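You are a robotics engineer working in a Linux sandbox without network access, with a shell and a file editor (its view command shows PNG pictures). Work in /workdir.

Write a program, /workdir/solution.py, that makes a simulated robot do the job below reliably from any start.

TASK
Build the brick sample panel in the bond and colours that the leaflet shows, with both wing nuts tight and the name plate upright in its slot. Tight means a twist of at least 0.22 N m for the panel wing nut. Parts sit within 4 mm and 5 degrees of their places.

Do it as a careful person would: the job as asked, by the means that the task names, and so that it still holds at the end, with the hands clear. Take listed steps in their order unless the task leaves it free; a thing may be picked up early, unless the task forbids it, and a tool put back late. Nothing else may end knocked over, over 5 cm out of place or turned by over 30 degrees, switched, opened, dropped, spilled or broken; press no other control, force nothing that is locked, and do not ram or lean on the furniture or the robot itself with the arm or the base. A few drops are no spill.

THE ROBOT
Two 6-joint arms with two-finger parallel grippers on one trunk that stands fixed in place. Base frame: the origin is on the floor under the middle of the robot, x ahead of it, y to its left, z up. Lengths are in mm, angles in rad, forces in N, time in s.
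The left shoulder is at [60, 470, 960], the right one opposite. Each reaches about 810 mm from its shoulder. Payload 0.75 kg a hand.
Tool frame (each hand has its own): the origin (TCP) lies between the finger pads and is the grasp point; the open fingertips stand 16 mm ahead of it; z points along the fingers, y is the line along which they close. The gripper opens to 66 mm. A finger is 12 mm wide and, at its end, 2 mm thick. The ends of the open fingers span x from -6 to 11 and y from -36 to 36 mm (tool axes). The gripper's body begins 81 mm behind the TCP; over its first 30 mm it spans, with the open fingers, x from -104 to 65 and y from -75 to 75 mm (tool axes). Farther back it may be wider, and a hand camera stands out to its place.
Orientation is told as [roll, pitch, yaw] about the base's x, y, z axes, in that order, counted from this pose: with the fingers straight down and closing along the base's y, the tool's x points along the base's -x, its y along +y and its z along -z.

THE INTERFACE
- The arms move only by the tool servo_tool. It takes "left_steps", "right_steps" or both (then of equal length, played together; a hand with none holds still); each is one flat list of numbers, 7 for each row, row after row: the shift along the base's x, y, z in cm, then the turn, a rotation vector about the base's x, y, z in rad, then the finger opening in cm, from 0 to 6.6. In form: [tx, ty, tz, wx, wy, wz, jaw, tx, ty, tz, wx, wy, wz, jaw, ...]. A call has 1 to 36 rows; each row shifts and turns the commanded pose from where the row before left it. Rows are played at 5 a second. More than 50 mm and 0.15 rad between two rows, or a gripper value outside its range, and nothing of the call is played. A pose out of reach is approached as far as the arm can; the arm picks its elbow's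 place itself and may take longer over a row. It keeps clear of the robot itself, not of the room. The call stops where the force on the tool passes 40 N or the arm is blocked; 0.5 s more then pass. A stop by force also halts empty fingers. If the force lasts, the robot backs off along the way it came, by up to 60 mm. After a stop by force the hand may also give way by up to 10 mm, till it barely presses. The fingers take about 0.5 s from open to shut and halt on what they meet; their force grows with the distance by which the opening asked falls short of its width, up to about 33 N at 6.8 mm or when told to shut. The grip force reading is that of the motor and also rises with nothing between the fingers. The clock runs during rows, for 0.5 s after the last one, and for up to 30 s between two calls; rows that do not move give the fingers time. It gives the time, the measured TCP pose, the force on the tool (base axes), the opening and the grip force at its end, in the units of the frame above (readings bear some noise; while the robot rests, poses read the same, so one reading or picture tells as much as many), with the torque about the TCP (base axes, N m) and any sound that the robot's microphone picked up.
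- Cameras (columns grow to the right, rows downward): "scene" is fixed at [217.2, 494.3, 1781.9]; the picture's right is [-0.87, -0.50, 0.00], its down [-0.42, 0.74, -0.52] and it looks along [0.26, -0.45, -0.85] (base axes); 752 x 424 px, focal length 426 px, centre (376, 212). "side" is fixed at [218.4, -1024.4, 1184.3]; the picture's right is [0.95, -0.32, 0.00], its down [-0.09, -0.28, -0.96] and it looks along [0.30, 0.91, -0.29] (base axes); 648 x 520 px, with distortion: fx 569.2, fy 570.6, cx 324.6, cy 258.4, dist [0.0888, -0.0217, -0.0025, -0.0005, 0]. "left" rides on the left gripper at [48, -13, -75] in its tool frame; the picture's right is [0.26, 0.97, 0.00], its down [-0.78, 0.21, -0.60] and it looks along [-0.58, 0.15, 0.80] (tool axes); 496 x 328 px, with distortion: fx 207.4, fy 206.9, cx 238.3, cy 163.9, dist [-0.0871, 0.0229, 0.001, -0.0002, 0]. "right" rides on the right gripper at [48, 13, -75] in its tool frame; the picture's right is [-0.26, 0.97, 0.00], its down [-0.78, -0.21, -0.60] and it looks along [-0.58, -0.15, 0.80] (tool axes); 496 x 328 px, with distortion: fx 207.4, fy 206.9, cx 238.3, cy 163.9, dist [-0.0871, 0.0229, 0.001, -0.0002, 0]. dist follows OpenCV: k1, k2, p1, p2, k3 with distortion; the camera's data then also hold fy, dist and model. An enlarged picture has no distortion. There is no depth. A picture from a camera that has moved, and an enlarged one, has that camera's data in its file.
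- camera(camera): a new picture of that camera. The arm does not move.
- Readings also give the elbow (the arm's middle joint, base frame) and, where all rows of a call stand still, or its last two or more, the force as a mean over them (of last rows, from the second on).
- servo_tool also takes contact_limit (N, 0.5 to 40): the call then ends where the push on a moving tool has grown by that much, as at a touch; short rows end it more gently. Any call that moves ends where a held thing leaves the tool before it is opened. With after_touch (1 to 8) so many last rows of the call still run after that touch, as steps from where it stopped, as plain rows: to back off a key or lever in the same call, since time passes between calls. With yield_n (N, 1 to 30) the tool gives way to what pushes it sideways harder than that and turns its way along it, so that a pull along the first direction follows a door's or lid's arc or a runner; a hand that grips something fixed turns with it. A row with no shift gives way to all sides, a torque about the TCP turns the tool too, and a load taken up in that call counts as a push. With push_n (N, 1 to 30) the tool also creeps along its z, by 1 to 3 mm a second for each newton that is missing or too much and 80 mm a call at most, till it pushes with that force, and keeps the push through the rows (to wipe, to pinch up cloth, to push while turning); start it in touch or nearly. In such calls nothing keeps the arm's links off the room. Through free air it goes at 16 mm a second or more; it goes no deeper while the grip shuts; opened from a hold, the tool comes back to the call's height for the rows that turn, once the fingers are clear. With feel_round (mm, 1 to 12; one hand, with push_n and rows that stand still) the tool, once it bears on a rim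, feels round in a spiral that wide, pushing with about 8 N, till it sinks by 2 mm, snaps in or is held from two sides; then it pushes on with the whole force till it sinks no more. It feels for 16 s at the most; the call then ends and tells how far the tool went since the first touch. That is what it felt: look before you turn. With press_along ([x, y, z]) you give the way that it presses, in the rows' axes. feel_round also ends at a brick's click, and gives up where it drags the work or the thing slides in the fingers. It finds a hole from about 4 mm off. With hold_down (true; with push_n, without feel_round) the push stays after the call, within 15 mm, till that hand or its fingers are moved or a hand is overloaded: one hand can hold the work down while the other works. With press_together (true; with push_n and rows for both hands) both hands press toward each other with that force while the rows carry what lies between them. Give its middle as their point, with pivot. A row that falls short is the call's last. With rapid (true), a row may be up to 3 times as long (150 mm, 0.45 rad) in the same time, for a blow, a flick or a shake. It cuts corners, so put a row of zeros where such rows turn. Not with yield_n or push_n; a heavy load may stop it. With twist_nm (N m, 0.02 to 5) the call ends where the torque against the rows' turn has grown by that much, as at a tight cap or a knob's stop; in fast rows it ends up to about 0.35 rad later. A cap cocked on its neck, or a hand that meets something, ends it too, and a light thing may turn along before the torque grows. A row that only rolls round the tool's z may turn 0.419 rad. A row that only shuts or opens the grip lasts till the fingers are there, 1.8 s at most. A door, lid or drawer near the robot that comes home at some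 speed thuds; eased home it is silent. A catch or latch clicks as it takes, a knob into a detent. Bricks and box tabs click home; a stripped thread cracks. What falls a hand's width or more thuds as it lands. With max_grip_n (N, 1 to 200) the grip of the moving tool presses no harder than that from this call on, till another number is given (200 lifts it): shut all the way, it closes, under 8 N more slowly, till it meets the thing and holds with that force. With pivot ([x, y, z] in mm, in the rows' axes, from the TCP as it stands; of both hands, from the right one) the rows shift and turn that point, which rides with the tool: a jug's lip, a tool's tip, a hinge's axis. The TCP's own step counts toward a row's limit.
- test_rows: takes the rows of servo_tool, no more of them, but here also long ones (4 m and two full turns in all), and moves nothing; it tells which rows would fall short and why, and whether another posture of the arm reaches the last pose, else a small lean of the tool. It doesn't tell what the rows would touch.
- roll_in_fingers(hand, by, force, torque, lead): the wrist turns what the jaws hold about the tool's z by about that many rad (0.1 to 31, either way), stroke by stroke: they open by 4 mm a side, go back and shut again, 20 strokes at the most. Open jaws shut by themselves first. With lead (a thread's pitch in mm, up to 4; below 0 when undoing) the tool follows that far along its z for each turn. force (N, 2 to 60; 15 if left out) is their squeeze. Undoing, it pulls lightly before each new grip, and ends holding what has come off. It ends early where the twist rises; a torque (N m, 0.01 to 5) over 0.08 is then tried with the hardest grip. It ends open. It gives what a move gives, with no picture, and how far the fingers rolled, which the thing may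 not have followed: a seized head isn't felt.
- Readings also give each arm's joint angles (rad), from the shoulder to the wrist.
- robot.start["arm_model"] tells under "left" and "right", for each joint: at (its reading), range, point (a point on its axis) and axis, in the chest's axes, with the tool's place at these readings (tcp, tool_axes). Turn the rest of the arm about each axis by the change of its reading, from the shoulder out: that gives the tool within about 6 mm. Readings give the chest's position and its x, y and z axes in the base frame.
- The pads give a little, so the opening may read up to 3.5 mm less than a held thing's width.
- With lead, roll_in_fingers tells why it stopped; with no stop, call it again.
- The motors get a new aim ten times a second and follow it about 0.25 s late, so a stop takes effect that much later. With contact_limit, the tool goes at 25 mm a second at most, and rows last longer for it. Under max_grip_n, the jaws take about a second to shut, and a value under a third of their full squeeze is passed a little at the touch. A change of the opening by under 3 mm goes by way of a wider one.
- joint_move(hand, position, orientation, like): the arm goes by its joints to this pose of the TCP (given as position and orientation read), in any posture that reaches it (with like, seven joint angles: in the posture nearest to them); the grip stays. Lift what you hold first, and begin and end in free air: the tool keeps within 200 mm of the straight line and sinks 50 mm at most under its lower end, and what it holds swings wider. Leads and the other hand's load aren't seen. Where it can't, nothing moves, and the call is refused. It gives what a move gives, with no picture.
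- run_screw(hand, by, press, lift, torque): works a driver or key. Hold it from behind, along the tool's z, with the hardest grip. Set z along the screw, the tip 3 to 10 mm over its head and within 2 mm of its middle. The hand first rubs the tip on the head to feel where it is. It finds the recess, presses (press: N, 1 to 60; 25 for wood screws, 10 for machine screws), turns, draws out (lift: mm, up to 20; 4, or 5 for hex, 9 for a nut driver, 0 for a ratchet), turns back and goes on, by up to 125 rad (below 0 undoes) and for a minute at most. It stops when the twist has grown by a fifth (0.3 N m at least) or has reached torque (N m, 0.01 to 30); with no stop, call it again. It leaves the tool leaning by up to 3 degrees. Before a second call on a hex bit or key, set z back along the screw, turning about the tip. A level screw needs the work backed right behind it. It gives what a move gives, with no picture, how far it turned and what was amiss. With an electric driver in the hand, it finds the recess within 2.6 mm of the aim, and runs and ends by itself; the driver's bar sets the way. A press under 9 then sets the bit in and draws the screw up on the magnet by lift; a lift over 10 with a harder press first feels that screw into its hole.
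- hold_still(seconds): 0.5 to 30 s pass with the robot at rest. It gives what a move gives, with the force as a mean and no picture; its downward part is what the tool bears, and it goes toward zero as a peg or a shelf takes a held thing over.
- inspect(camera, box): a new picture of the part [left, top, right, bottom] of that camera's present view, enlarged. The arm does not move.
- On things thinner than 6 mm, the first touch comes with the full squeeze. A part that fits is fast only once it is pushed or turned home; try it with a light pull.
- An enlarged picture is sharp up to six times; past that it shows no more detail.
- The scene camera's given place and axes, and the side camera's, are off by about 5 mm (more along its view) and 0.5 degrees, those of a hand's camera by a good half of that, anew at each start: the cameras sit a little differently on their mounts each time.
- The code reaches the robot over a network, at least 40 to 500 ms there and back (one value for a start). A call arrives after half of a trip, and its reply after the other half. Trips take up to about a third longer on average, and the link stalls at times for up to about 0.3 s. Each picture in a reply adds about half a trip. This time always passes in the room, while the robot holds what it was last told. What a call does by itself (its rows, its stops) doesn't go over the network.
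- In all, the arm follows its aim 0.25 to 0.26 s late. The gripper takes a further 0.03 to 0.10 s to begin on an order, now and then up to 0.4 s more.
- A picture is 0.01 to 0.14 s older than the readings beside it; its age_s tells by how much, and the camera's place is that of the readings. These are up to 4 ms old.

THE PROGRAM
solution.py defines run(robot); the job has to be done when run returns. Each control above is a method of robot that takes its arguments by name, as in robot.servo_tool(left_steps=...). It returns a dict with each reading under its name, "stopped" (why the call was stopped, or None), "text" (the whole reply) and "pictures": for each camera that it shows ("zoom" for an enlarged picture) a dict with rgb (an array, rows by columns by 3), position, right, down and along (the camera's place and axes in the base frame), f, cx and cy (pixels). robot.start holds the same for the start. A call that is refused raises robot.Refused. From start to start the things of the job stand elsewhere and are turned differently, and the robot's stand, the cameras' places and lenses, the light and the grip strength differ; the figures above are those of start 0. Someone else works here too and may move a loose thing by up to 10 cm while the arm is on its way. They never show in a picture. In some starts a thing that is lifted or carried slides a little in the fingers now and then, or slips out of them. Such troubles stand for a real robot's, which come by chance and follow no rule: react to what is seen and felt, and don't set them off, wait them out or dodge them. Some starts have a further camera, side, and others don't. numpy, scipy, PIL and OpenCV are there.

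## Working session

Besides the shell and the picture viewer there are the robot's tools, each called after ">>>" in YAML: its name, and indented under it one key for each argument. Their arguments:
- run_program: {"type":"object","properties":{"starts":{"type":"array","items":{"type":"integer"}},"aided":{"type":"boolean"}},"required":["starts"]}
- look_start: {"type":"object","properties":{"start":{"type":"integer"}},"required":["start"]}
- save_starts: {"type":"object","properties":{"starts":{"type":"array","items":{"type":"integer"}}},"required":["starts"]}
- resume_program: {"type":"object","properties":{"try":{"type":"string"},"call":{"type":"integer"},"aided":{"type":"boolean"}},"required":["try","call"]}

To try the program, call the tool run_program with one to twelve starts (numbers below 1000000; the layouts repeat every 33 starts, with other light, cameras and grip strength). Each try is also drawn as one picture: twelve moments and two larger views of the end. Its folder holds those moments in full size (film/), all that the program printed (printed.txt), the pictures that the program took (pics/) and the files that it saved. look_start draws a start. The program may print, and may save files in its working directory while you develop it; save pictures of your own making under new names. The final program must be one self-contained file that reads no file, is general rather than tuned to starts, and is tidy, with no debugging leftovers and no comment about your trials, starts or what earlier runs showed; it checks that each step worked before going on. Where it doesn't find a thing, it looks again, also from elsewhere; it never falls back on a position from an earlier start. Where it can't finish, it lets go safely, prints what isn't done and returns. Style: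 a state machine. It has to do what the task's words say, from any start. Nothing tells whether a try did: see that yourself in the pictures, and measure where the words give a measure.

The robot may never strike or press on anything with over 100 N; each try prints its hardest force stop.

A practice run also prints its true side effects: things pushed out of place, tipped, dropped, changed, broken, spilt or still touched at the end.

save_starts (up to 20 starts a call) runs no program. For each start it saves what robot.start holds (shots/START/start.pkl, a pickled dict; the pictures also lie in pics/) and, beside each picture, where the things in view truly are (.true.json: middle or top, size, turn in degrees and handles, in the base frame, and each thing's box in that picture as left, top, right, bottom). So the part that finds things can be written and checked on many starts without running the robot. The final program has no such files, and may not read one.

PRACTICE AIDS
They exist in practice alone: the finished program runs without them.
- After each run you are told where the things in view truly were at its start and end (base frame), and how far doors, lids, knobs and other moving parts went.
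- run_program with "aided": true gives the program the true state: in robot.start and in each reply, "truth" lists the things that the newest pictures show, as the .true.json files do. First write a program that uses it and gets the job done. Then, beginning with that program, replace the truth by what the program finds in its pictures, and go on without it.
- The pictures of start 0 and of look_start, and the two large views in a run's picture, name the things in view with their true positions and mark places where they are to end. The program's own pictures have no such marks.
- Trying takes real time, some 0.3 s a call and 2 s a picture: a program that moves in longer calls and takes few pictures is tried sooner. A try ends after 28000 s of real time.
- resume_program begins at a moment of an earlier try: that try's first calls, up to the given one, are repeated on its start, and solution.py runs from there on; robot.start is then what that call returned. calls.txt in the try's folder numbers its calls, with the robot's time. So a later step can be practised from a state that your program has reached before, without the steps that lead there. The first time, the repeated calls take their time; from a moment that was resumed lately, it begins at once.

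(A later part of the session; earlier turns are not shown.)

```bash
cd /workdir; cat src/00_head.py src/10_geometry.py src/20_shapes.py
```

```text
"""Builds the brick sample panel: four courses of slips between joint rails, the name plate and two wing nuts.

One Kalman filter holds the errors of both arms, of the cameras and of every part's pose; each picture is matched
against the edges of simple solid models and corrects all of them at once. The job itself is a state machine.
Lengths are in mm and angles in rad. Poses are 4 x 4 matrices. A part's frame has y along its length and z up,
with the origin in the middle of its underside.
"""
import collections
import functools
import itertools
import math

import cv2
import numpy as np
from scipy.ndimage import gaussian_filter1d
from scipy.optimize import differential_evolution
from scipy.sparse.csgraph import dijkstra
from scipy.spatial import ConvexHull
from scipy.spatial.distance import cdist
from scipy.spatial.transform import Rotation
# Geometry and the arms' kinematics
DEG=np.pi/180
EX,EY,EZ=np.eye(3)
SIDE={'left':1,'right':-1}
DOWN=np.diag([-1.,1.,-1.])
FLANGE=np.array([[0.,0.,1.],[0.,1.,0.],[-1.,0.,0.]])
UPPER_ARM,UPPER_ARM_SKEW,FOREARM,WRIST_TO_TCP=np.hypot(60,300),np.arctan2(60,300),300.,200.
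JOINT_LOW={1:np.array([-3.,-1.75,0.5,-2.95,0.17,-2.95]),-1:np.array([-3.,-1.75,0.5,-2.95,-1.75,-2.95])}
JOINT_HIGH={1:np.array([3.,1.19,3.,2.95,2.1,2.95]),-1:np.array([3.,1.19,3.,2.95,-0.17,2.95])}

def rx(a):
    c,s=math.cos(a),math.sin(a); return np.array([[1.,0,0],[0,c,-s],[0,s,c]])
def ry(a):
    c,s=math.cos(a),math.sin(a); return np.array([[c,0,s],[0,1,0],[-s,0,c]])
def rz(a):
    c,s=math.cos(a),math.sin(a); return np.array([[c,-s,0],[s,c,0],[0,0,1]])
def rotation(vector): return cv2.Rodrigues(np.array(vector,float))[0]
def rotation_vector(R): return Rotation.from_matrix(R).as_rotvec()
def norm(v,axis=-1): return np.linalg.norm(v,axis=axis)
def unit(v): return np.asarray(v,float)/(norm(v)[...,None]+1e-12)
def wrap(angle,period=2*np.pi): return (angle+period/2)%period-period/2
def frame(R=np.eye(3),p=(0,0,0)):
    T=np.eye(4); T[:3,:3]=R; T[:3,3]=p; return T
def place(x,y,z,yaw=0.): return frame(rz(yaw),(x,y,z))
def inverse(T): return frame(T[:3,:3].T,-T[:3,:3].T@T[:3,3])
def apply(T,points): return np.asarray(points,float)@T[:3,:3].T+T[:3,3]
def shifted(T,shift): return frame(T[:3,:3],T[:3,3]+shift)
def turned(T,R,centre): return frame(R@T[:3,:3],R@(T[:3,3]-centre)+centre)
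def yaw_of(T): return np.arctan2(-T[0,1],T[1,1])
def tilt_of(T): return np.arccos(np.clip(T[2,2],-1,1))
def axes(z,y):
    """The rotation with this z axis and with its y axis nearest to y."""
    z=unit(z); y=unit(y-z*np.dot(y,z)); return np.column_stack([np.cross(y,z),y,z])
def difference(A,B):
    """The shift and the turn that lead from pose A to pose B, in base axes."""
    return np.r_[B[:3,3]-A[:3,3],rotation_vector(B[:3,:3]@A[:3,:3].T)]
def between(A,B,step,turn):
    """Even steps from pose A to pose B."""
    d=difference(A,B); count=int(max(1,np.ceil(norm(d[:3])/step),np.ceil(norm(d[3:])/turn)))
    return [frame(rotation(d[3:]*t)@A[:3,:3],A[:3,3]+d[:3]*t) for t in np.arange(1,count+1)/count]
def adjoint(T):
    """Maps a small shift and turn in T's own axes to a twist about the base's origin."""
    R=T[:3,:3]; return np.block([[R,np.cross(T[:3,3],R.T).T],[np.zeros((3,3)),R]])
def shoulder(side): return np.array([60.,470.*side,960.])
def chain(side,q):
    """The tool's pose, the joints' axes and a point on each axis."""
    waist=rz(-side*q[0]); upper=waist@ry(q[1]); fore=upper@ry(q[2]-np.pi/2); rolled=fore@rx(-side*q[3]); bent=rolled@ry(q[4])
    root=shoulder(side); elbow=root+60*upper[:,0]+300*upper[:,2]; wrist=elbow+FOREARM*fore[:,0]
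    tool=frame(bent@rx(-side*q[5])@FLANGE,wrist+WRIST_TO_TCP*bent[:,0])
    return tool,np.array([-side*EZ,waist[:,1],waist[:,1],-side*fore[:,0],rolled[:,1],-side*bent[:,0]]),np.array([root,root,elbow,wrist,wrist,wrist])
def joint_angles(side,T,wrist):
    """The joint angles that give a tool pose with the elbow up and the wrist bent down (1) or up (-1); nan beyond reach."""
    w=T[:3,3]-WRIST_TO_TCP*T[:3,2]-shoulder(side); d=norm(w)
    if not 50<d<UPPER_ARM+FOREARM: return np.full(6,np.nan)
    azimuth,elevation=np.arctan2(w[1],w[0]),np.arctan2(w[2],np.hypot(w[0],w[1]))
    lift=np.pi/2-elevation-np.arccos((UPPER_ARM**2+d*d-FOREARM**2)/(2*UPPER_ARM*d))-UPPER_ARM_SKEW
    bend=np.pi-np.arccos((UPPER_ARM**2+FOREARM**2-d*d)/(2*UPPER_ARM*FOREARM))+UPPER_ARM_SKEW
    M=(rz(azimuth)@ry(lift+bend-np.pi/2)).T@T[:3,:3]@FLANGE.T
    return np.array([-side*azimuth,lift,bend,-side*np.arctan2(wrist*M[1,0],-wrist*M[2,0]),wrist*np.arccos(np.clip(M[0,0],-1,1)),-side*np.arctan2(wrist*M[0,1],wrist*M[0,2])])
def gravity(side,q,load):
    """The torque in N m that the arm's weight and a load in kg put on each joint."""
    T,directions,points=chain(side,q); torque=np.zeros(6)
    for mass,at,count in ((0.8,(points[0]+2*points[2])/3,2),(0.75,(points[2]+points[3])/2,3),(0.85,apply(T,[8,0,-105]),6),(load,T[:3,3],6)):
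        arm=at-points[:count]
        torque[:count]+=9.81e-3*mass*(arm[:,0]*directions[:count,1]-arm[:,1]*directions[:count,0])
    return torque
def camera_mount(side):
    """A hand camera's nominal pose in the tool frame."""
    along=unit([-0.577,0.153*side,0.802])
    return frame(axes(along,np.cross(along,[0.256*side,0.9666,0])),[48.3,-12.8*side,-74.7])
# The job and solid models of its parts and of the gripper
COURSES=(('full brown','full brown'),('half red','full buff','half red'),('full brown','full brown'),('half buff','full red','half buff'))
TABLE_Z=740.
FULL,HALF,SLIP_HEIGHT,SLIP_THICK=203.,101.5,57.,20.
RAIL_LENGTH,RAIL_WIDTH,WEB,LIP=444.6,27.,6.,3.5
ROD_Y,ROD_TOP,CHANNEL_FLOOR,FOOT_THICK=208.4,280.,14.,5.5
SLOT_X,SLOT_TOP,SLOT_WIDTH,SLOT_LENGTH,BLOCK_WIDTH,BLOCK_LENGTH=-48.,18.,5.5,102.,15.5,112.
PLATE_LENGTH,PLATE_HEIGHT,PLATE_THICK,HOLDER_FLOOR,HOLDER_TOP=100.,46.,4.,5.,17.
HUB_RADIUS,HUB_HEIGHT,NUT_HEIGHT,WING_THICK=8.1,11.5,23.,3.9
TIP_Z,TIP_X0,TIP_X1,ROOT_X0,ROOT_X1,TIP_THICK,ROOT_THICK=16.,-1.8,9.,-8.,15.,1.,18.
COLOURS=dict(table=(185,160,120),steel=(150,150,150),dark=(70,70,74),brown=(120,87,63),red=(190,77,49),buff=(195,163,112),mortar=(150,150,148),brass=(190,150,40),yellow=(200,170,35),wood=(170,140,100),hole=(35,33,32),paper=(185,185,172),black=(30,30,32),unknown=(128,128,128))
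PAINT={name:number for number,name in enumerate(COLOURS)}
LOG_COLOURS=np.log(np.array(list(COLOURS.values()),float)+10)
MOST_PLANES=10

class Shape:
    """Convex solids that hide and block things, the edges that pictures are matched on, and balls that fill it."""
    def __init__(self): self.planes=[]; self.paints=[]; self.corners=[]; self.edges=[]; self.balls=[]
    def hull(self,corners,paint):
        planes=np.unique(ConvexHull(corners).equations.round(3),axis=0)
        self.planes.append(np.vstack([planes,np.tile(planes[:1],(MOST_PLANES-len(planes),1))]))
        self.paints.append(PAINT[paint]); self.corners+=list(corners)
        return self
    def edge(self,start,end,face1,face2,radius=0.,weight=1.,sides=(-1,-1)):
        """An edge between two faces, rounded with a radius. With equal faces it is the outline of a round bar."""
        self.edges.append(np.r_[start,end,unit(face1),unit(face2),radius,weight,sides]); return self
    def box(self,low,high,paint,radius=0.,weights=(1,1,1),skip=()):
        """A box; weights are for its edges along x, y and z, and skip names faces (axis, 0 or 1) without edges."""
        self.hull(list(itertools.product(*zip(low,high))),paint)
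        inner=np.array([low,high],float)+[[radius],[-radius]]
        for axis,i,j in itertools.product(range(3),(0,1),(0,1)):
            u,v=(axis+1)%3,(axis+2)%3
            if weights[axis] and (u,i) not in skip and (v,j) not in skip:
                ends=inner.copy(); ends[:,u],ends[:,v]=inner[i,u],inner[j,v]
                self.edge(*ends,np.eye(3)[u]*(2*i-1),np.eye(3)[v]*(2*j-1),radius,weights[axis])
        return self
    def block(self,low,high,paint): return self.box(low,high,paint,weights=(0,0,0))
    def post(self,x,y,bottom,top,radius,paint):
        self.hull([[x+radius*np.cos(a),y+radius*np.sin(a),z] for a in np.arange(8)*np.pi/4 for z in (bottom,top)],paint)
        return self.edge([x,y,bottom],[x,y,top],EZ,EZ,radius).edge([x,y,top],[x,y,bottom],EZ,EZ,radius)
    def marking(self,corners,inner,outer,weight=1.):
        """An anticlockwise outline on a face that looks up."""
        for start,end in zip(corners,np.roll(corners,-1,0)):
            self.edge(start,end,EZ+[0,1e-3,0],EZ,0,weight,(PAINT[inner],PAINT[outer]))
        return self
    def rim(self,centre,radius,up,weight=1.):
        """The edge at one end of an upright cylinder."""
        corners=circle(centre,radius,10)
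        for start,end in zip(corners,np.roll(corners,-1,0)): self.edge(start,end,up*EZ,(start+end)/2-centre,0,weight)
        return self
    def fill(self,low,high,radius):
        rows=[np.linspace(a+radius,b-radius,int(np.ceil((b-a-2*radius)/(1.3*radius)))+1) if b-a>2*radius else [(a+b)/2] for a,b in zip(low,high)]
        self.balls+=[[*centre,radius] for centre in itertools.product(*rows)]; return self
    def done(self):
        self.planes,self.paints,self.edges=np.array(self.planes,np.float32),np.array(self.paints),np.array(self.edges).reshape(-1,16)
        self.low,self.high,self.balls=np.min(self.corners,0),np.max(self.corners,0),np.array(self.balls).reshape(-1,4)
        self.middle=(self.low+self.high)/2
        self.bounds=np.array(Shape().block(self.low,self.high,'unknown').planes) if len(self.balls) else self.planes
        return self

def circle(centre,radius,count=8):
    """A polygon whose sides' middles lie about on the circle."""
    a=np.arange(count)*2*np.pi/count
    return np.array(centre)+radius/np.cos(0.85*np.pi/count)*np.column_stack([np.cos(a),np.sin(a),0*a])
def slip_shape(colour,length):
    end=length/2; shape=Shape().box([-10,4.5-end,0],[10,end-4.5,SLIP_HEIGHT],colour,1.2,(0.7,1,0.7))
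    shape.box([-8.8,-end,1],[8.8,5-end,SLIP_HEIGHT-1],'mortar',1.5,(0.5,0,0.5),[(1,1)])
    shape.box([-8.8,end-5,1],[8.8,end,SLIP_HEIGHT-1],'mortar',1.5,(0.5,0,0.5),[(1,0)])
    return shape.fill([-10,-end,0],[10,end,SLIP_HEIGHT],10)
def add_channel(shape,bottom,top,lips_below):
    """A rail's web with its lips."""
    end,side=RAIL_LENGTH/2,RAIL_WIDTH/2; shape.block([-side,-end,bottom],[side,end,top],'steel')
    for k in (-1,1):
        for z,up,lip in ((top,1,LIP),(bottom,-1,LIP*lips_below)):
            if lip: shape.hull([[k*x,y,z+up*h] for x,h in ((11,0),(side,0),(side,lip),(side-1,lip),(11,2)) for y in (-end,end)],'steel')
            shape.edge([k*side,-end,z+up*lip],[k*side,end,z+up*lip],k*EX,up*EZ)
            shape.edge([-side,k*end,z],[side,k*end,z],k*EY,up*EZ)
        for j in (-1,1): shape.edge([j*side,k*end,bottom-LIP*lips_below],[j*side,k*end,top+LIP],j*EX,k*EY)
    return shape
def rail_shape():
    shape=add_channel(Shape(),LIP,LIP+WEB,True)
    for k in (-1,1): shape.marking(circle([0,k*ROD_Y,LIP+WEB],4.5),'hole','steel',1.5)
    return shape.fill([-RAIL_WIDTH/2,-RAIL_LENGTH/2,0],[RAIL_WIDTH/2,RAIL_LENGTH/2,WEB+2*LIP],9)
def add_pocket(shape,x,bottom,top,paint,weight):
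    """A block with a slot for the name plate."""
    shape.box([x-BLOCK_WIDTH/2,-BLOCK_LENGTH/2,bottom],[x+BLOCK_WIDTH/2,BLOCK_LENGTH/2,top],paint,0,(weight,)*3)
    return shape.marking(np.array([[-1,-1,0],[1,-1,0],[1,1,0],[-1,1,0]])*[SLOT_WIDTH/2,SLOT_LENGTH/2,0]+[x,0,top],'hole',paint,2*weight*(paint=='dark'))
def base_shape():
    shape=Shape().box([-60.5,-239.5,0],[29,239.5,FOOT_THICK],'dark',0,(1,1,0),[(2,0)])
    add_channel(shape,FOOT_THICK,CHANNEL_FLOOR,False); add_pocket(shape,SLOT_X,FOOT_THICK,SLOT_TOP,'dark',0.4)
    for k in (-1,1):
        shape.post(0,k*ROD_Y,CHANNEL_FLOOR,ROD_TOP,4,'steel').marking(circle([-40.5,k*220,7],5),'steel','dark',0.6)
        shape.rim(np.array([0,k*ROD_Y,ROD_TOP]),3,1,0.5)
    return shape
def table_shape():
    """The table's top, in the frame of the panel's base."""
    return Shape().block([-325,-550,-25],[225,550,0],'table')
def leaflet_shape():
    """The leaflet's stand, with the origin in the middle of the board's lower edge."""
    half,lean,high,deep=211,114,281.5,156.5
    board=np.array([[0,half,0],[0,-half,0],[lean,-half,high],[lean,half,high]],float); front=[-high,0,lean]
    shape=Shape().hull(np.vstack([board,board+3*EX]),'paper').box([0,-half,0],[deep,half,2],'paper',0,(0.5,0.5,0),[(2,0),(0,0)])
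    for start,end,side in zip(board,np.roll(board,-1,0),(-EZ,-EY,board[2]-board[1],EY)):
        shape.edge(start,end,front,side).edge(start+3*EX,end+3*EX,-np.array(front),side,0,0.2)
    return shape
def plate_shape(bottom=0):
    low,high=[-PLATE_THICK/2,-PLATE_LENGTH/2,bottom],[PLATE_THICK/2,PLATE_LENGTH/2,bottom+PLATE_HEIGHT]
    return Shape().box(low,high,'yellow',0.4,(0.5,1,1)).fill(low,high,5)
def nut_shape():
    shape=Shape().post(0,0,0,HUB_HEIGHT,HUB_RADIUS,'brass').rim(HUB_HEIGHT*EZ,HUB_RADIUS,1).rim(0*EZ,HUB_RADIUS,-1)
    shape.marking(circle(HUB_HEIGHT*EZ,4.4),'unknown','brass',0.7)
    outline=np.array([[0,7.8,4.6],[0,20,13.7],[0,20,20],[0,17,NUT_HEIGHT],[0,11,NUT_HEIGHT],[0,6.3,12]])
    for wing in (outline,outline@rz(np.pi)):
        shape.hull(np.vstack([wing+WING_THICK/2*EX,wing-WING_THICK/2*EX]),'brass')
        for start,end,k in ((a,b,k) for a,b in zip(wing,wing[1:]) for k in (-1,1)):
            outward=np.cross(end-start,EX)*np.sign(wing[0,1])
            shape.edge(start+k*WING_THICK/2*EX,end+k*WING_THICK/2*EX,k*EX,outward)
    return shape.fill([-8,-20,0],[8,20,NUT_HEIGHT],8)
def finger_shape(k):
    """The finger on the tool's side k, with its pad at y = 0."""
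    def section(z,x0,x1,thick): return [[x0,0,z],[x1,0,z],[x1,k*thick,z],[x0,k*thick,z]]
    tip,root=section(TIP_Z,TIP_X0,TIP_X1,TIP_THICK),section(-20,ROOT_X0,ROOT_X1,ROOT_THICK)
    middle,knuckle=section(-36,-12,20,27),section(-50,-14,22,48)
    shape=Shape().hull(tip+root,'black').hull(root+middle,'black').hull(middle+knuckle,'black').hull(knuckle+section(-75,-14,22,48),'black')
    faces=np.array([[-1,0,0.15],[0,-k,0],[1,0,0.15],[0,k,0.48]])
    for i in range(4): shape.edge(tip[i],root[i],faces[i],faces[(i+1)%4])
    shape.edge(tip[0],tip[1],faces[1],EZ,0,2).edge(tip[2],tip[3],faces[3],EZ,0,2)
    for z,radius in ((14,2),(9,3),(2,4.5),(-7,6.5),(-18,9),(-32,13)):
        shape.balls+=[[3.5+x*max(0,9-0.22*z-radius),k*radius,z,radius] for x in (-1,1)]
    return shape.fill([-12,min(0,k*46),-70],[20,max(0,k*46),-38],15)
def gripper_shape():
    shape=Shape()
    for low,high,radius in (([-24,-76,-102],[28,76,-74],13),([-31,-56,-102],[30,56,-74],14),([-39,-38,-102],[33,38,-74],14),
            ([-104,-24,-140],[-45,24,-90],16),([-45,-32,-160],[28,32,-102],22),([-25,-30,-225],[25,30,-160],27)):
        shape.block(low,high,'black').fill(low,high,radius)
    return shape.fill([38,-22,-98],[70,22,-68],14)

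@functools.lru_cache(None)
def shape_of(kind):
    """The model of a kind of thing; a slip's kind is its size and colour, as in 'full red'."""
    size,_,colour=kind.partition(' ')
    if size in ('full','half'): return slip_shape(colour,FULL if size=='full' else HALF).done()
    makers={'rail':rail_shape,'base':base_shape,'table':table_shape,'leaflet':leaflet_shape,'plate':plate_shape,'nut':nut_shape,'gripper':gripper_shape,
        'holder':lambda:add_pocket(Shape(),0,0,HOLDER_TOP,'wood',0.7),'plate in holder':lambda:add_pocket(plate_shape(HOLDER_FLOOR),0,0,HOLDER_TOP,'wood',0.7),
        'finger -':lambda:finger_shape(-1),'finger +':lambda:finger_shape(1),
        'platform':lambda:Shape().block([-300,-700,800],[170,700,900],'black'),'limb':lambda:Shape().block([-32,-32,-20],[32,32,320],'black')}
    return makers[kind]().done()
```

```bash
cd /workdir; cat src/40_world.py src/50_hand.py
```

```text
# What is known about the room
class Trouble(Exception):
    """A step did not work out."""

class Body:
    """A thing or a camera at an uncertain pose in its parent's frame, or in the base frame if it has no parent."""
    def __init__(self,world,kind,offset,doubt=None,parent=None):
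        self.world,self.kind,self.offset,self.parent=world,kind,offset,parent
        self.slot=None if doubt is None else world.reserve(doubt); self.match=None
    @property
    def shape(self): return shape_of(self.kind)
    @property
    def local(self):
        if self.slot is None: return self.offset
        error=self.world.mean[self.slot]; return self.offset@frame(rotation(error[3:]),error[:3])
    @property
    def pose(self): return self.local if self.parent is None else self.parent.pose@self.local
    def jacobian(self):
        J=np.zeros((6,len(self.world.mean))) if self.parent is None else self.parent.jacobian()
        if self.slot is not None: J[:,self.slot]=adjoint(self.pose)
        return J
    def put(self,pose,doubt,parent=None):
        """Takes the thing to be at this pose in the base frame, and to ride with parent from now on."""
        self.parent,self.offset=parent,pose if parent is None else inverse(parent.pose)@pose
        self.world.forget(self.slot,0,doubt)
    def loosen(self,doubt): self.world.forget(self.slot,1,doubt)

def doubt_of(shift,turn):
    """Standard deviations along and about a body's own axes, given in mm and degrees."""
    return np.r_[np.broadcast_to(shift,3),np.broadcast_to(turn,3)*DEG]
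def lying(shift,turn,pose=np.eye(4)):
    """The doubt of a thing that rests on the table."""
    R=np.abs(pose[:3,:3].T@rz(yaw_of(pose))); return doubt_of(R@(shift,shift,0.15),R@(0.1,0.03,turn))

class World:
    """The robot's last readings and a Kalman filter over the errors of the arms, the cameras and the things."""
    def __init__(self,robot):
        self.robot,self.readings=robot,robot.start
        self.mean,self.cov,self.things=np.zeros(0),np.zeros((0,0)),[]
        self.lenses={name:View(picture) for name,picture in robot.start['pictures'].items()}
        self.add('platform',np.eye(4),None); self.table,self.base=self.add('table',place(645,0,TABLE_Z),None),None
        self.hands={name:Hand(self,name) for name in SIDE}
        self.cameras={name:self.hands[name].camera if name in SIDE else Body(self,'camera',lens.told,doubt_of((5,5,8),0.5)) for name,lens in self.lenses.items()}
    def call(self,control,**arguments):
        reply=getattr(self.robot,control)(**arguments)
        if 'left_position' in reply: self.readings=reply
        dbg.called(self,control,arguments,reply)
        return reply
    def reserve(self,doubt):
        slot=slice(len(self.mean),len(self.mean)+len(doubt))
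        self.mean,self.cov=np.pad(self.mean,(0,len(doubt))),np.pad(self.cov,(0,len(doubt)))
        self.forget(slot,0,doubt)
        return slot
    def forget(self,slot,keep,doubt):
        self.mean[slot]*=keep; self.cov[slot]*=keep; self.cov[:,slot]*=keep; self.cov[slot,slot]+=np.diag(np.square(doubt))
    def add(self,kind,pose,doubt,parent=None):
        self.things.append(Body(self,kind,pose,doubt,parent)); return self.things[-1]
    def add_seen(self,kind,pose,name,view):
        """Adds a thing that was found on the table in a picture; its place errs as that camera's does."""
        thing=self.add(kind,pose,lying(2,min(8,120/shape_of(kind).high[1]),pose)); camera=self.cameras[name]
        response=Pieces(view,camera.pose,[(thing.shape,pose)],[0]).response(); free=np.kron(np.eye(2),pose[:3,:3].T)[:,[0,1,5]]
        carry=np.eye(len(self.mean)); carry[thing.slot]+=free@np.linalg.lstsq(response@adjoint(pose)@free,response@camera.jacobian(),rcond=1e-4)[0]
        self.cov=carry@self.cov@carry.T
        return thing
    def bodies(self): return self.things+[part for hand in self.hands.values() for part in hand.parts()]
    def scene(self): return [(body.shape,body.pose) for body in self.bodies()]
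    def picture(self,name,at=None,span=None):
        """A camera's picture; given a point and a span in mm, it is enlarged to about that much around the point."""
        lens,eye=self.lenses[name],self.cameras[name].pose
        zoom=1 if at is None else min(6,lens.size[1]*norm(at-eye[:3,3])/lens.f[1]/span)
        if zoom<1.2: return View(self.call('camera',camera=name)['pictures'][name])
        half=lens.size/zoom/2; middle=np.clip(lens.project(eye,at),half,lens.size-half)
        return View(self.call('inspect',camera=name,box=[int(v) for v in np.r_[middle-half,middle+half]])['pictures']['zoom'])
    def mosaic(self,corners,grain):
        """The scene camera's view of the space within these corners, pieced together from enlarged pictures, at grain mm a pixel."""
        lens,eye=self.lenses['scene'],self.cameras['scene'].pose; pixels=lens.project(eye,corners)
        low,high=np.clip([pixels.min(0),pixels.max(0)],0,lens.size).astype(int)
        zoom=np.clip(norm(np.mean(corners,0)-eye[:3,3])/lens.f[1]/grain,1,6); tile=(lens.size/zoom).astype(int)
        whole=View(dict(self.robot.start['pictures']['scene'],dist=None,rgb=np.zeros((*((high-low)*zoom).astype(int)[::-1],3)),
            f=lens.f[0]*zoom,fy=lens.f[0]*zoom,cx=(lens.centre[0]+0.5-low[0])*zoom,cy=(lens.centre[1]+0.5-low[1])*zoom))
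        for corner in itertools.product(*(range(a,b,size-4) for a,b,size in zip(low,high,tile))):
            corner=np.clip(np.array(corner)-2,0,lens.size-tile)
            part=View(self.call('inspect',camera='scene',box=[int(v) for v in np.r_[corner,corner+tile]])['pictures']['zoom'])
            scale=whole.f/part.f; warp=np.column_stack([np.diag(scale),whole.centre-scale*part.centre])
            cv2.warpAffine(part.rgb,warp,whole.size.tolist(),whole.rgb,cv2.INTER_LINEAR,cv2.BORDER_TRANSPARENT)
        return whole
    def look(self,name,at=None,span=None):
        view=self.picture(name,at,span); self.learn(name,view); return view
    def learn(self,name,view,only=None):
        """Corrects the filter by a picture and notes in each thing's match how well it lies on the picture's edges."""
        camera,bodies=self.cameras[name],self.bodies()
        for hand in self.hands.values(): hand.drift()
        for thing in self.things:
            if thing.slot is not None: thing.loosen(doubt_of(0.05,0.01))
        wanted=[i for i,body in enumerate(bodies) if (body in only if only else not body.kind.startswith('finger') or body.parent.free())]
        start,root=self.mean.copy(),np.linalg.cholesky(self.cov+1e-13*np.eye(len(self.mean))); x=np.zeros(len(start))
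        quality,information=0.,None
        for widths in (None,[2,1.5,1.2,1,0.8],[1.2,0.9,0.7,0.7]):
            pieces=Pieces(view,camera.pose,self.scene(),wanted)
            if len(pieces)<6: break
            response,J,eye=pieces.response(),np.zeros((len(pieces),len(x))),camera.jacobian()
            for i in set(pieces.owner): J[pieces.owner==i]=response[pieces.owner==i]@((bodies[i].jacobian()-eye)@root)
            if widths is None:
                spread=np.percentile(norm(J),90); at,merit=pieces.steps(int(np.clip(2.5*spread+3,6,50)),8)
                main=np.linalg.svd(J,full_matrices=False)[2][:18]
                step=fit(J@main.T,at,merit,pieces.weight,np.zeros(len(main)),[2.5,2.5,2,2,1.6,1.3,1],20 if spread>2.5 else 4)[0]@main
            else:
                at,merit=pieces.steps(6,3); step,information=fit(J,at,merit,pieces.weight,-x,widths)
            x=x+step; self.mean=start+root@x; match=matches(at,merit,J@step); quality=np.average(match,weights=pieces.weight)
        for thing in self.things: thing.match=None
        if information is None or quality<0.25: self.mean=start
        else:
            self.cov=root@np.linalg.solve(information,root.T); self.cov=(self.cov+self.cov.T)/2
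            for i in set(pieces.owner):
                own=pieces.owner==i
                if own.sum()>=6: bodies[i].match=np.average(match[own],weights=pieces.weight[own])
        dbg.learnt(self,name,view,start,quality,len(pieces),norm(x))
        return quality
    def locate(self,thing,poses,doubt,views):
        """Takes a thing to be near that pose which the pictures, given by their cameras' names, bear out best; the first is its own."""
        number,scene,scores=self.things.index(thing),self.scene(),[]
        for pose in poses:
            scene[number]=thing.shape,pose
            scores.append(sum(agreement(view,self.cameras[name].pose,scene,number,doubt)[0] for name,view in views.items()))
        if max(scores)>scores[0]+1.5: thing.put(poses[np.argmax(scores)],doubt,thing.parent); dbg.say('RELOCATED',np.argmax(scores),np.array(scores))
        else: thing.loosen(doubt)
        seen=[]
        for name,view in views.items(): self.learn(name,view); seen.append(thing.match or 0)
        thing.match=max(seen); dbg.say('located',thing.kind,np.array(seen)*10)
    def obstacles(self,ignore):
        """The planes of the solids of all things but these."""
        return np.vstack([thing.shape.bounds@inverse(thing.pose) for thing in self.things if thing not in ignore]).astype(np.float32)
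# An arm with its gripper
ARM_DOUBT=DEG*np.r_[1.1,0.7,0.9,2.5,1.6,3.5,0.03,0.08,0.3,0.4,0.4,0.25,0.25,0.25]
POSTURE_DOUBT=DEG*np.array([0.07,0.09,0.11,0.2,0.2,0.25])
OPEN,SHOULDER_LIFTS=66.,11.9
DROOP=np.array([0,0.0029,0.0011,0.01,0.008,0.008])
SAG=np.array([0,0.006,0.005,0.025,0.012,0.02])
STICKING=np.array([0.0021,0.002,0.0015,0.0025,0.004,0.002])
STICKING_PER_NM=np.array([0,0.0018,0.0013,0.005,0.002,0])
JOINT_MARGIN=np.array([0,0.03,0.09,0.1,0.1,0.1])
LEVERS,TURN_COSTS=np.array([700,700,500,250,280,200]),np.array([600,600,450,270,270,250])
LIMBS=np.vstack([np.linspace([1,0,0],[0,1,0],5)[2:],np.linspace([0,1,0],[0,0,1],9)[1:]])
def room_between(balls,others):
    """The least distance between two sets of balls."""
    squares=(balls[:,:3]**2).sum(1)[:,None]+(others[:,:3]**2).sum(1)-2*balls[:,:3]@others[:,:3].T
    return (np.sqrt(np.abs(squares))-balls[:,3:]-others[:,3]).min()

class Hand:
    """Moves are given as true tool poses; the joints' errors and their friction are allowed for here."""
    def __init__(self,world,name):
        self.world,self.name,self.side=world,name,SIDE[name]
        self.stand=Body(world,'stand',np.eye(4),doubt_of(1,0.08)); self.stand.offset=frame(p=shoulder(self.side))
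        self.slot=world.reserve(np.r_[ARM_DOUBT,POSTURE_DOUBT])
        self.camera=Body(world,'camera',camera_mount(self.side),doubt_of(2.7,0.28),self)
        self.fingers=[Body(world,'finger '+sign,np.eye(4),None,self) for sign in '-+']; self.body=Body(world,'gripper',np.eye(4),None,self)
        self.load,self.jaw,self.aim,self.seen_at=0.,OPEN,self.q,self.q
        self.lag=np.tile([0.,1.,1.,1.],(6,1)); self.lag_cov=np.tile(np.diag([0.002,0.2,0.3,0.2])**2,(6,1,1)); self.known=None
    def reading(self,key): return self.world.readings[self.name+'_'+key]
    @property
    def q(self): return np.delete(np.array(self.reading('joint angles'),float),2)
    @property
    def wrist(self): return 1 if self.reading('joint angles')[5]>0 else -1
    @property
    def gap(self): return self.reading('finger_gap')
    @property
    def held(self): return next((thing for thing in self.world.things if thing.parent is self),None)
    def free(self): return self.held is None and abs(self.gap-self.jaw)<1
    def error_terms(self,q):
        """The joints' errors are offsets, give under load, play and a part that changes with the posture."""
        torque=gravity(self.side,q,self.load)
        return np.hstack([np.eye(6),np.diag(torque-[0,7.5,3.8,0,0,0])[:,1:],np.diag(np.tanh(torque/0.05))[:,3:],np.eye(6)])
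    def pose_at(self,q):
        return self.stand.pose@shifted(chain(self.side,q+self.error_terms(q)@self.world.mean[self.slot])[0],-shoulder(self.side))
    @property
    def pose(self):
        key=(self.world.readings['time'],self.load,self.world.mean[self.stand.slot.start:self.slot.stop].tobytes())
        if self.known is None or self.known[0]!=key: self.known=key,self.pose_at(self.q)
        return self.known[1]
    def jacobian(self):
        terms=self.error_terms(self.q); _,directions,points=chain(self.side,self.q+terms@self.world.mean[self.slot])
        J=self.stand.jacobian(); J[:,self.slot]=np.hstack([np.cross(points,directions),directions]).T@terms
        return J
    def drift(self):
        """Lets the part of the errors that changes with the posture fade after a move."""
        moved=np.abs(self.q-self.seen_at).max(); keep=np.exp(-moved/0.3); self.seen_at=self.q
        self.world.forget(slice(self.slot.stop-6,self.slot.stop),keep,np.sqrt(POSTURE_DOUBT**2*(1-keep**2)+(0.04*DEG)**2*(moved>0)))
    def parts(self):
        for finger,k in zip(self.fingers,(-1,1)): finger.offset=frame(p=k*self.gap/2*EY)
        points=chain(self.side,self.q)[2]
        limbs=[Body(self.world,'limb',frame(axes(b-a,np.cross(b-a,EZ)+1e-6*EY),a)) for a,b in (points[1:3],points[2:4])]
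        return self.fingers+[self.body]+limbs
    def joints_for(self,T):
        """The joint readings at which the tool is truly at T, or None if it cannot get there."""
        nominal=shifted(inverse(self.stand.pose)@T,shoulder(self.side)); exact=joint_angles(self.side,nominal,self.wrist)
        if np.isnan(exact).any(): return None
        q=exact-self.error_terms(exact)@self.world.mean[self.slot]; q=exact-self.error_terms(q)@self.world.mean[self.slot]
        return q if self.allows(q) else None
    def allows(self,q,margin=0): return (q>JOINT_LOW[self.wrist]+margin).all() and (q<JOINT_HIGH[self.wrist]-margin).all()
    def filling(self,gap=None,bare=False):
        """A function from the joint readings to balls (x, y, z, radius) that fill the arm and, unless bare, what it holds."""
        held=None if bare else self.held; gap=self.gap if held is not None else self.jaw if gap is None else gap
        own=[self.body.shape.balls]+[finger.shape.balls+[0,k*gap/2,0,0] for finger,k in zip(self.fingers,(-1,1))]
        if held is not None: own.append(np.column_stack([apply(held.local,held.shape.balls[:,:3]),held.shape.balls[:,3]]))
        own=np.vstack(own); radii=np.r_[own[:,3],np.full(len(LIMBS),35)]; errors=self.error_terms(self.q)@self.world.mean[self.slot]
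        def balls(q):
            T,_,points=chain(self.side,q+errors)
            return np.column_stack([np.vstack([apply(T,own[:,:3]),LIMBS@points[1:4]]),radii]).astype(np.float32)
        return balls
    def clearance(self,gap=None,ignore=(),alone=False):
        """A function from the joint readings to the room around the arm; alone leaves out the other arm and what is held."""
        planes,balls=self.world.obstacles([self.held,*ignore]),self.filling(gap,alone); other=self.other.filling()(self.other.q)
        normals,offsets=planes[:,:,:3].transpose(1,0,2).reshape(-1,3),planes[:,:,3].T.reshape(-1,1)
        def room(q):
            own=balls(q); outside=(normals@own[:,:3].T+offsets).reshape(MOST_PLANES,-1,len(own)).max(0)
            return min((outside-own[:,3]).min(),np.inf if alone else room_between(own,other))
        return room
    def room_at(self,poses,gap,ignore=(),margin=1.):
        """The least room around the bare arm at these tool poses; -inf if one is not well within reach."""
        qs=[]
        for T in poses:
            q=self.joints_for(T)
            if q is None or not self.allows(q,margin*JOINT_MARGIN) or qs and np.abs(q-qs[-1]).max()>2: return -np.inf
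            qs.append(q)
        return min(map(self.clearance(gap,ignore,True),qs))
    @property
    def other(self): return self.world.hands['right' if self.side>0 else 'left']
    def lag_terms(self,q):
        """What makes a joint trail its aim: an offset, the arm's weight, the load and the friction."""
        own,loaded=gravity(self.side,q,0),gravity(self.side,q,self.load)
        return np.column_stack([np.ones(6),-DROOP*own,-SAG*(loaded-own),STICKING+STICKING_PER_NM*np.abs(loaded)])
    def friction(self,q):
        """How far each joint's aim must lead it: a part that holds the weight and a part for the direction."""
        terms=self.lag_terms(q)*self.lag; return terms[:,:3].sum(1),terms[:,3]
    def liftable(self,qs):
        """Far out with a heavy load the shoulder holds but does not lift; the other joints make up for a little of that."""
        last=self.q
        for q in qs:
            if 0<last[1]-q[1]<0.08 and gravity(self.side,last,self.load)[1]>SHOULDER_LIFTS:
                wanted,q=chain(self.side,q)[0]@self.held.local,np.r_[q[0],last[1],q[2:]]
                for _ in range(3):
                    T,directions,points=chain(self.side,q); T=T@self.held.local
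                    J=np.hstack([np.cross(directions,T[:3,3]-points),120*directions]).T*[1,0,1,1,1,1]
                    q=q+np.linalg.lstsq(J,difference(T,wanted)*np.repeat([1,120],3),rcond=None)[0]
                q[2]=max(q[2],JOINT_LOW[1][2])
            last=q
            yield q
    def aims(self,qs):
        """The aims that take the joints through these readings against their friction, and the joints' last directions."""
        aims,last,direction=[],self.q,None
        for q in qs:
            hold,stick=self.friction(q)
            if direction is None: direction=np.clip((self.aim-last-hold)/stick,-0.5,0.5)
            moving=np.abs(q-last)>0.0012; direction=np.where(moving,np.sign(q-last),direction)
            if not aims: aims.append(last+hold+0.8*direction*stick)
            last=np.where(moving,q,last); aims.append(last+hold+direction*stick)
        return aims,direction
    def rows(self,aims,jaws):
        rows,A=[],chain(self.side,self.aim)[0]
        for aim,jaw in zip(aims,jaws):
            B=chain(self.side,aim)[0]; d=difference(A,B); count=int(max(1,np.ceil(norm(d[:3])/49.5),np.ceil(norm(d[3:])/0.149))); A=B
            rows+=[[float(v) for v in np.r_[d[:3]/10/count,d[3:]/count,np.clip(jaw,0,OPEN)/10]]]*count
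        return rows
    def send(self,aims,jaws,**options):
        """Plays aims; returns why the robot stopped or fell short, or None."""
        rows=self.rows(aims,jaws); self.aim,self.jaw=aims[-1],jaws[-1]
        for first in range(0,len(rows),36):
            reply=self.world.call('servo_tool',**{self.name+'_steps':sum(rows[first:first+36],[])},**options)
            why=reply['stopped'] or next((key for key in reply if 'out of reach' in key),None)
            if why:
                self.take_over(); return why
        return None
    def play(self,qs,jaw=None,touch=False,**options):
        """Takes the joints through these readings; unless the tool is to touch something, the result teaches the friction."""
        start=self.q; aims,direction=self.aims(qs if touch else list(self.liftable(qs))); jaws=np.broadcast_to(self.jaw if jaw is None else jaw,len(qs))
        why=self.send(aims,np.r_[self.jaw if np.ndim(jaw) else jaws[0],jaws],**options)
        dbg.played(self,start,qs,direction,touch,why)
        if not why and not touch: self.learn_friction(start,direction)
        return why
    def learn_friction(self,start,direction):
        terms=self.lag_terms(self.q); terms[:,3]*=direction; miss=self.aim-self.q-(terms*self.lag).sum(1)
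        self.lag_cov+=np.diag([0.0004+0.001*min(1,np.abs(self.q-start).max()),0.005,0.01,0.01])**2
        for j in np.nonzero(np.abs(direction)==1)[0]:
            if abs(self.q[j]-start[j])>0.001 or miss[j]*direction[j]>0:
                P=self.lag_cov[j]; gain=P@terms[j]/(terms[j]@P@terms[j]+0.002**2)
                self.lag[j]+=gain*np.clip(miss[j],-0.012,0.012); self.lag_cov[j]=P-np.outer(gain,terms[j]@P)
    def path(self,poses,step=30,turn=0.12):
        """Joint readings along straight lines through these poses."""
        qs,A=[self.q],self.pose
        for B in poses:
            for T in between(A,B,step,turn):
                q=self.joints_for(T)
                if q is None or np.abs(q-qs[-1]).max()>1.5: raise Trouble(f'the {self.name} hand cannot reach a pose')
                qs+=list(np.linspace(qs[-1],q,int(np.abs(q-qs[-1]).max()/0.2)+2)[1:])
            A=B
        return qs[1:]
    def move(self,*poses,step=30,turn=0.12,**options): return self.play(self.path(poses,step,turn),**options)
    def sweep(self,corners,step):
        """Rows along straight lines in joint space, with a soft start and end."""
        marks=[0.]
        for a,b in zip(corners,corners[1:]):
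            shift,turn=2*norm(difference(chain(self.side,0.75*a+0.25*b)[0],chain(self.side,0.25*a+0.75*b)[0]).reshape(2,3))
            marks.append(marks[-1]+max(np.abs(b-a).max()/0.17,shift/step,turn/0.135,1e-3))
        t=np.cumsum(np.r_[0.5,np.ones(int(marks[-1])),0.5]); t*=marks[-1]/t[-1]
        return list(np.column_stack([np.interp(t,marks,angles) for angles in np.array(corners).T]))
    def waypoints(self,start,goal):
        """Postures beside both ends, and then along the direct way with the tool raised, drawn back or moved toward its home."""
        for q,x,y,z,size in itertools.product((start,goal),(-1,0),(-1,0,1),(0,1),(45,120)):
            if x or y or z: yield self.joints_for(shifted(self.pose_at(q),size*np.array([x,y,z])))
        random=np.random.default_rng(1)
        while True:
            T=self.pose_at(start+(goal-start)*np.clip(random.uniform(-0.4,1.4),0,1)); size=25+330*random.random()**2
            shift=random.uniform([-0.9,-0.6,-0.2],[0.3,0.6,1])*size+random.choice([0,0,random.random()])*(home(self)-T)[:3,3]
            yield self.joints_for(shifted(T,shift) if random.random()<0.85 else back(T,size))
    def route(self,goal,gap=None,ignore=()):
        """The corners of a short clear way to these joint readings, or None. Near its ends it may be as tight as they are."""
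        room=self.clearance(gap,ignore); ends=[(chain(self.side,q)[0][:3,3],room(q)) for q in (self.q,goal)]
        def spare(q):
            here=chain(self.side,q)[0][:3,3]
            return room(q)-min(22,*(tight-2+0.15*math.dist(here,tip) for tip,tight in ends))
        def clear(a,b):
            length,unseen=np.abs(b-a)@LEVERS,[(0.,1.)]
            for low,high in unseen:
                if (high-low)*length>10:
                    middle=(low+high)/2; left=spare(a+(b-a)*middle); sure=(left+2)/length
                    if left<0: return False
                    unseen+=[(low,middle-sure),(middle+sure,high)]
            return True
        if clear(self.q,goal): return [self.q,goal]
        nodes,checked,waypoints=[self.q,goal],{(0,1):False},self.waypoints(self.q,goal)
        for count in (60,200):
            nodes+=[q for q in itertools.islice(waypoints,count) if q is not None and spare(q)>0]
            costs=cdist(nodes*TURN_COSTS[None],nodes*TURN_COSTS[None])+60
            for leg in (leg for leg in checked if not checked[leg]): costs[leg]=costs[leg[::-1]]=0
            for _ in range(5*count):
                before,way=dijkstra(costs,indices=1,return_predecessors=True)[1],[0]
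                if before[0]<0: break
                while way[-1]!=1: way.append(before[way[-1]])
                for leg in zip(way,way[1:]):
                    if leg not in checked: checked[leg]=clear(nodes[leg[0]],nodes[leg[1]])
                    if not checked[leg]:
                        costs[leg]=costs[leg[::-1]]=0; break
                else: return [nodes[number] for number in way]
        return None
    def travel(self,T,jaw=None,step=45,ignore=()):
        """Goes to a pose by a clear way; if there is none, the other hand, unless it holds something, goes home first."""
        goal=self.joints_for(T)
        if goal is None: raise Trouble(f'the {self.name} hand cannot reach a pose')
        corners=self.route(goal,jaw,ignore)
        if corners is None and self.other.held is None and not at_home(self.other):
            self.other.follow(self.other.route(self.other.joints_for(home(self.other))),None,step); corners=self.route(goal,jaw,ignore)
        self.follow(corners,jaw,step)
    def follow(self,corners,jaw,step):
        if corners is None: raise Trouble(f'the {self.name} hand finds no clear way')
        why=self.play(self.sweep(corners,step),jaw)
        if why: raise Trouble(why)
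        if self.load>0.1: self.come_to_rest()
    def come_to_rest(self):
        for _ in range(5):
            before=self.pose[:3,3]; self.world.call('hold_still',seconds=0.5)
            if norm(self.pose[:3,3]-before)<1: return
    def settle(self,target,points=((0,0,0),),tolerance=1.,tries=4):
        """Corrects the tool till these points of its frame lie within tolerance of where the target pose has them."""
        for _ in range(tries):
            if (np.abs(apply(self.pose,points)-apply(target,points))<=tolerance).all(): return True
            self.move(target)
        return (np.abs(apply(self.pose,points)-apply(target,points))<=tolerance).all()
    def grip(self,jaw,rows=1,**options): return self.send([self.aim]*rows,[jaw]*rows,**options)
    def take_over(self):
        """Makes the robot's commanded pose known, by a joint move to the aims that hold the tool where it is."""
        self.aim=self.q+self.friction(self.q)[0]; T=chain(self.side,self.aim)[0]; angles=Rotation.from_matrix(T[:3,:3]@DOWN).as_euler('xyz')
        self.world.call('joint_move',hand=self.name,position=T[:3,3].tolist(),orientation=angles.tolist(),like=np.insert(self.aim,2,0).tolist())
```

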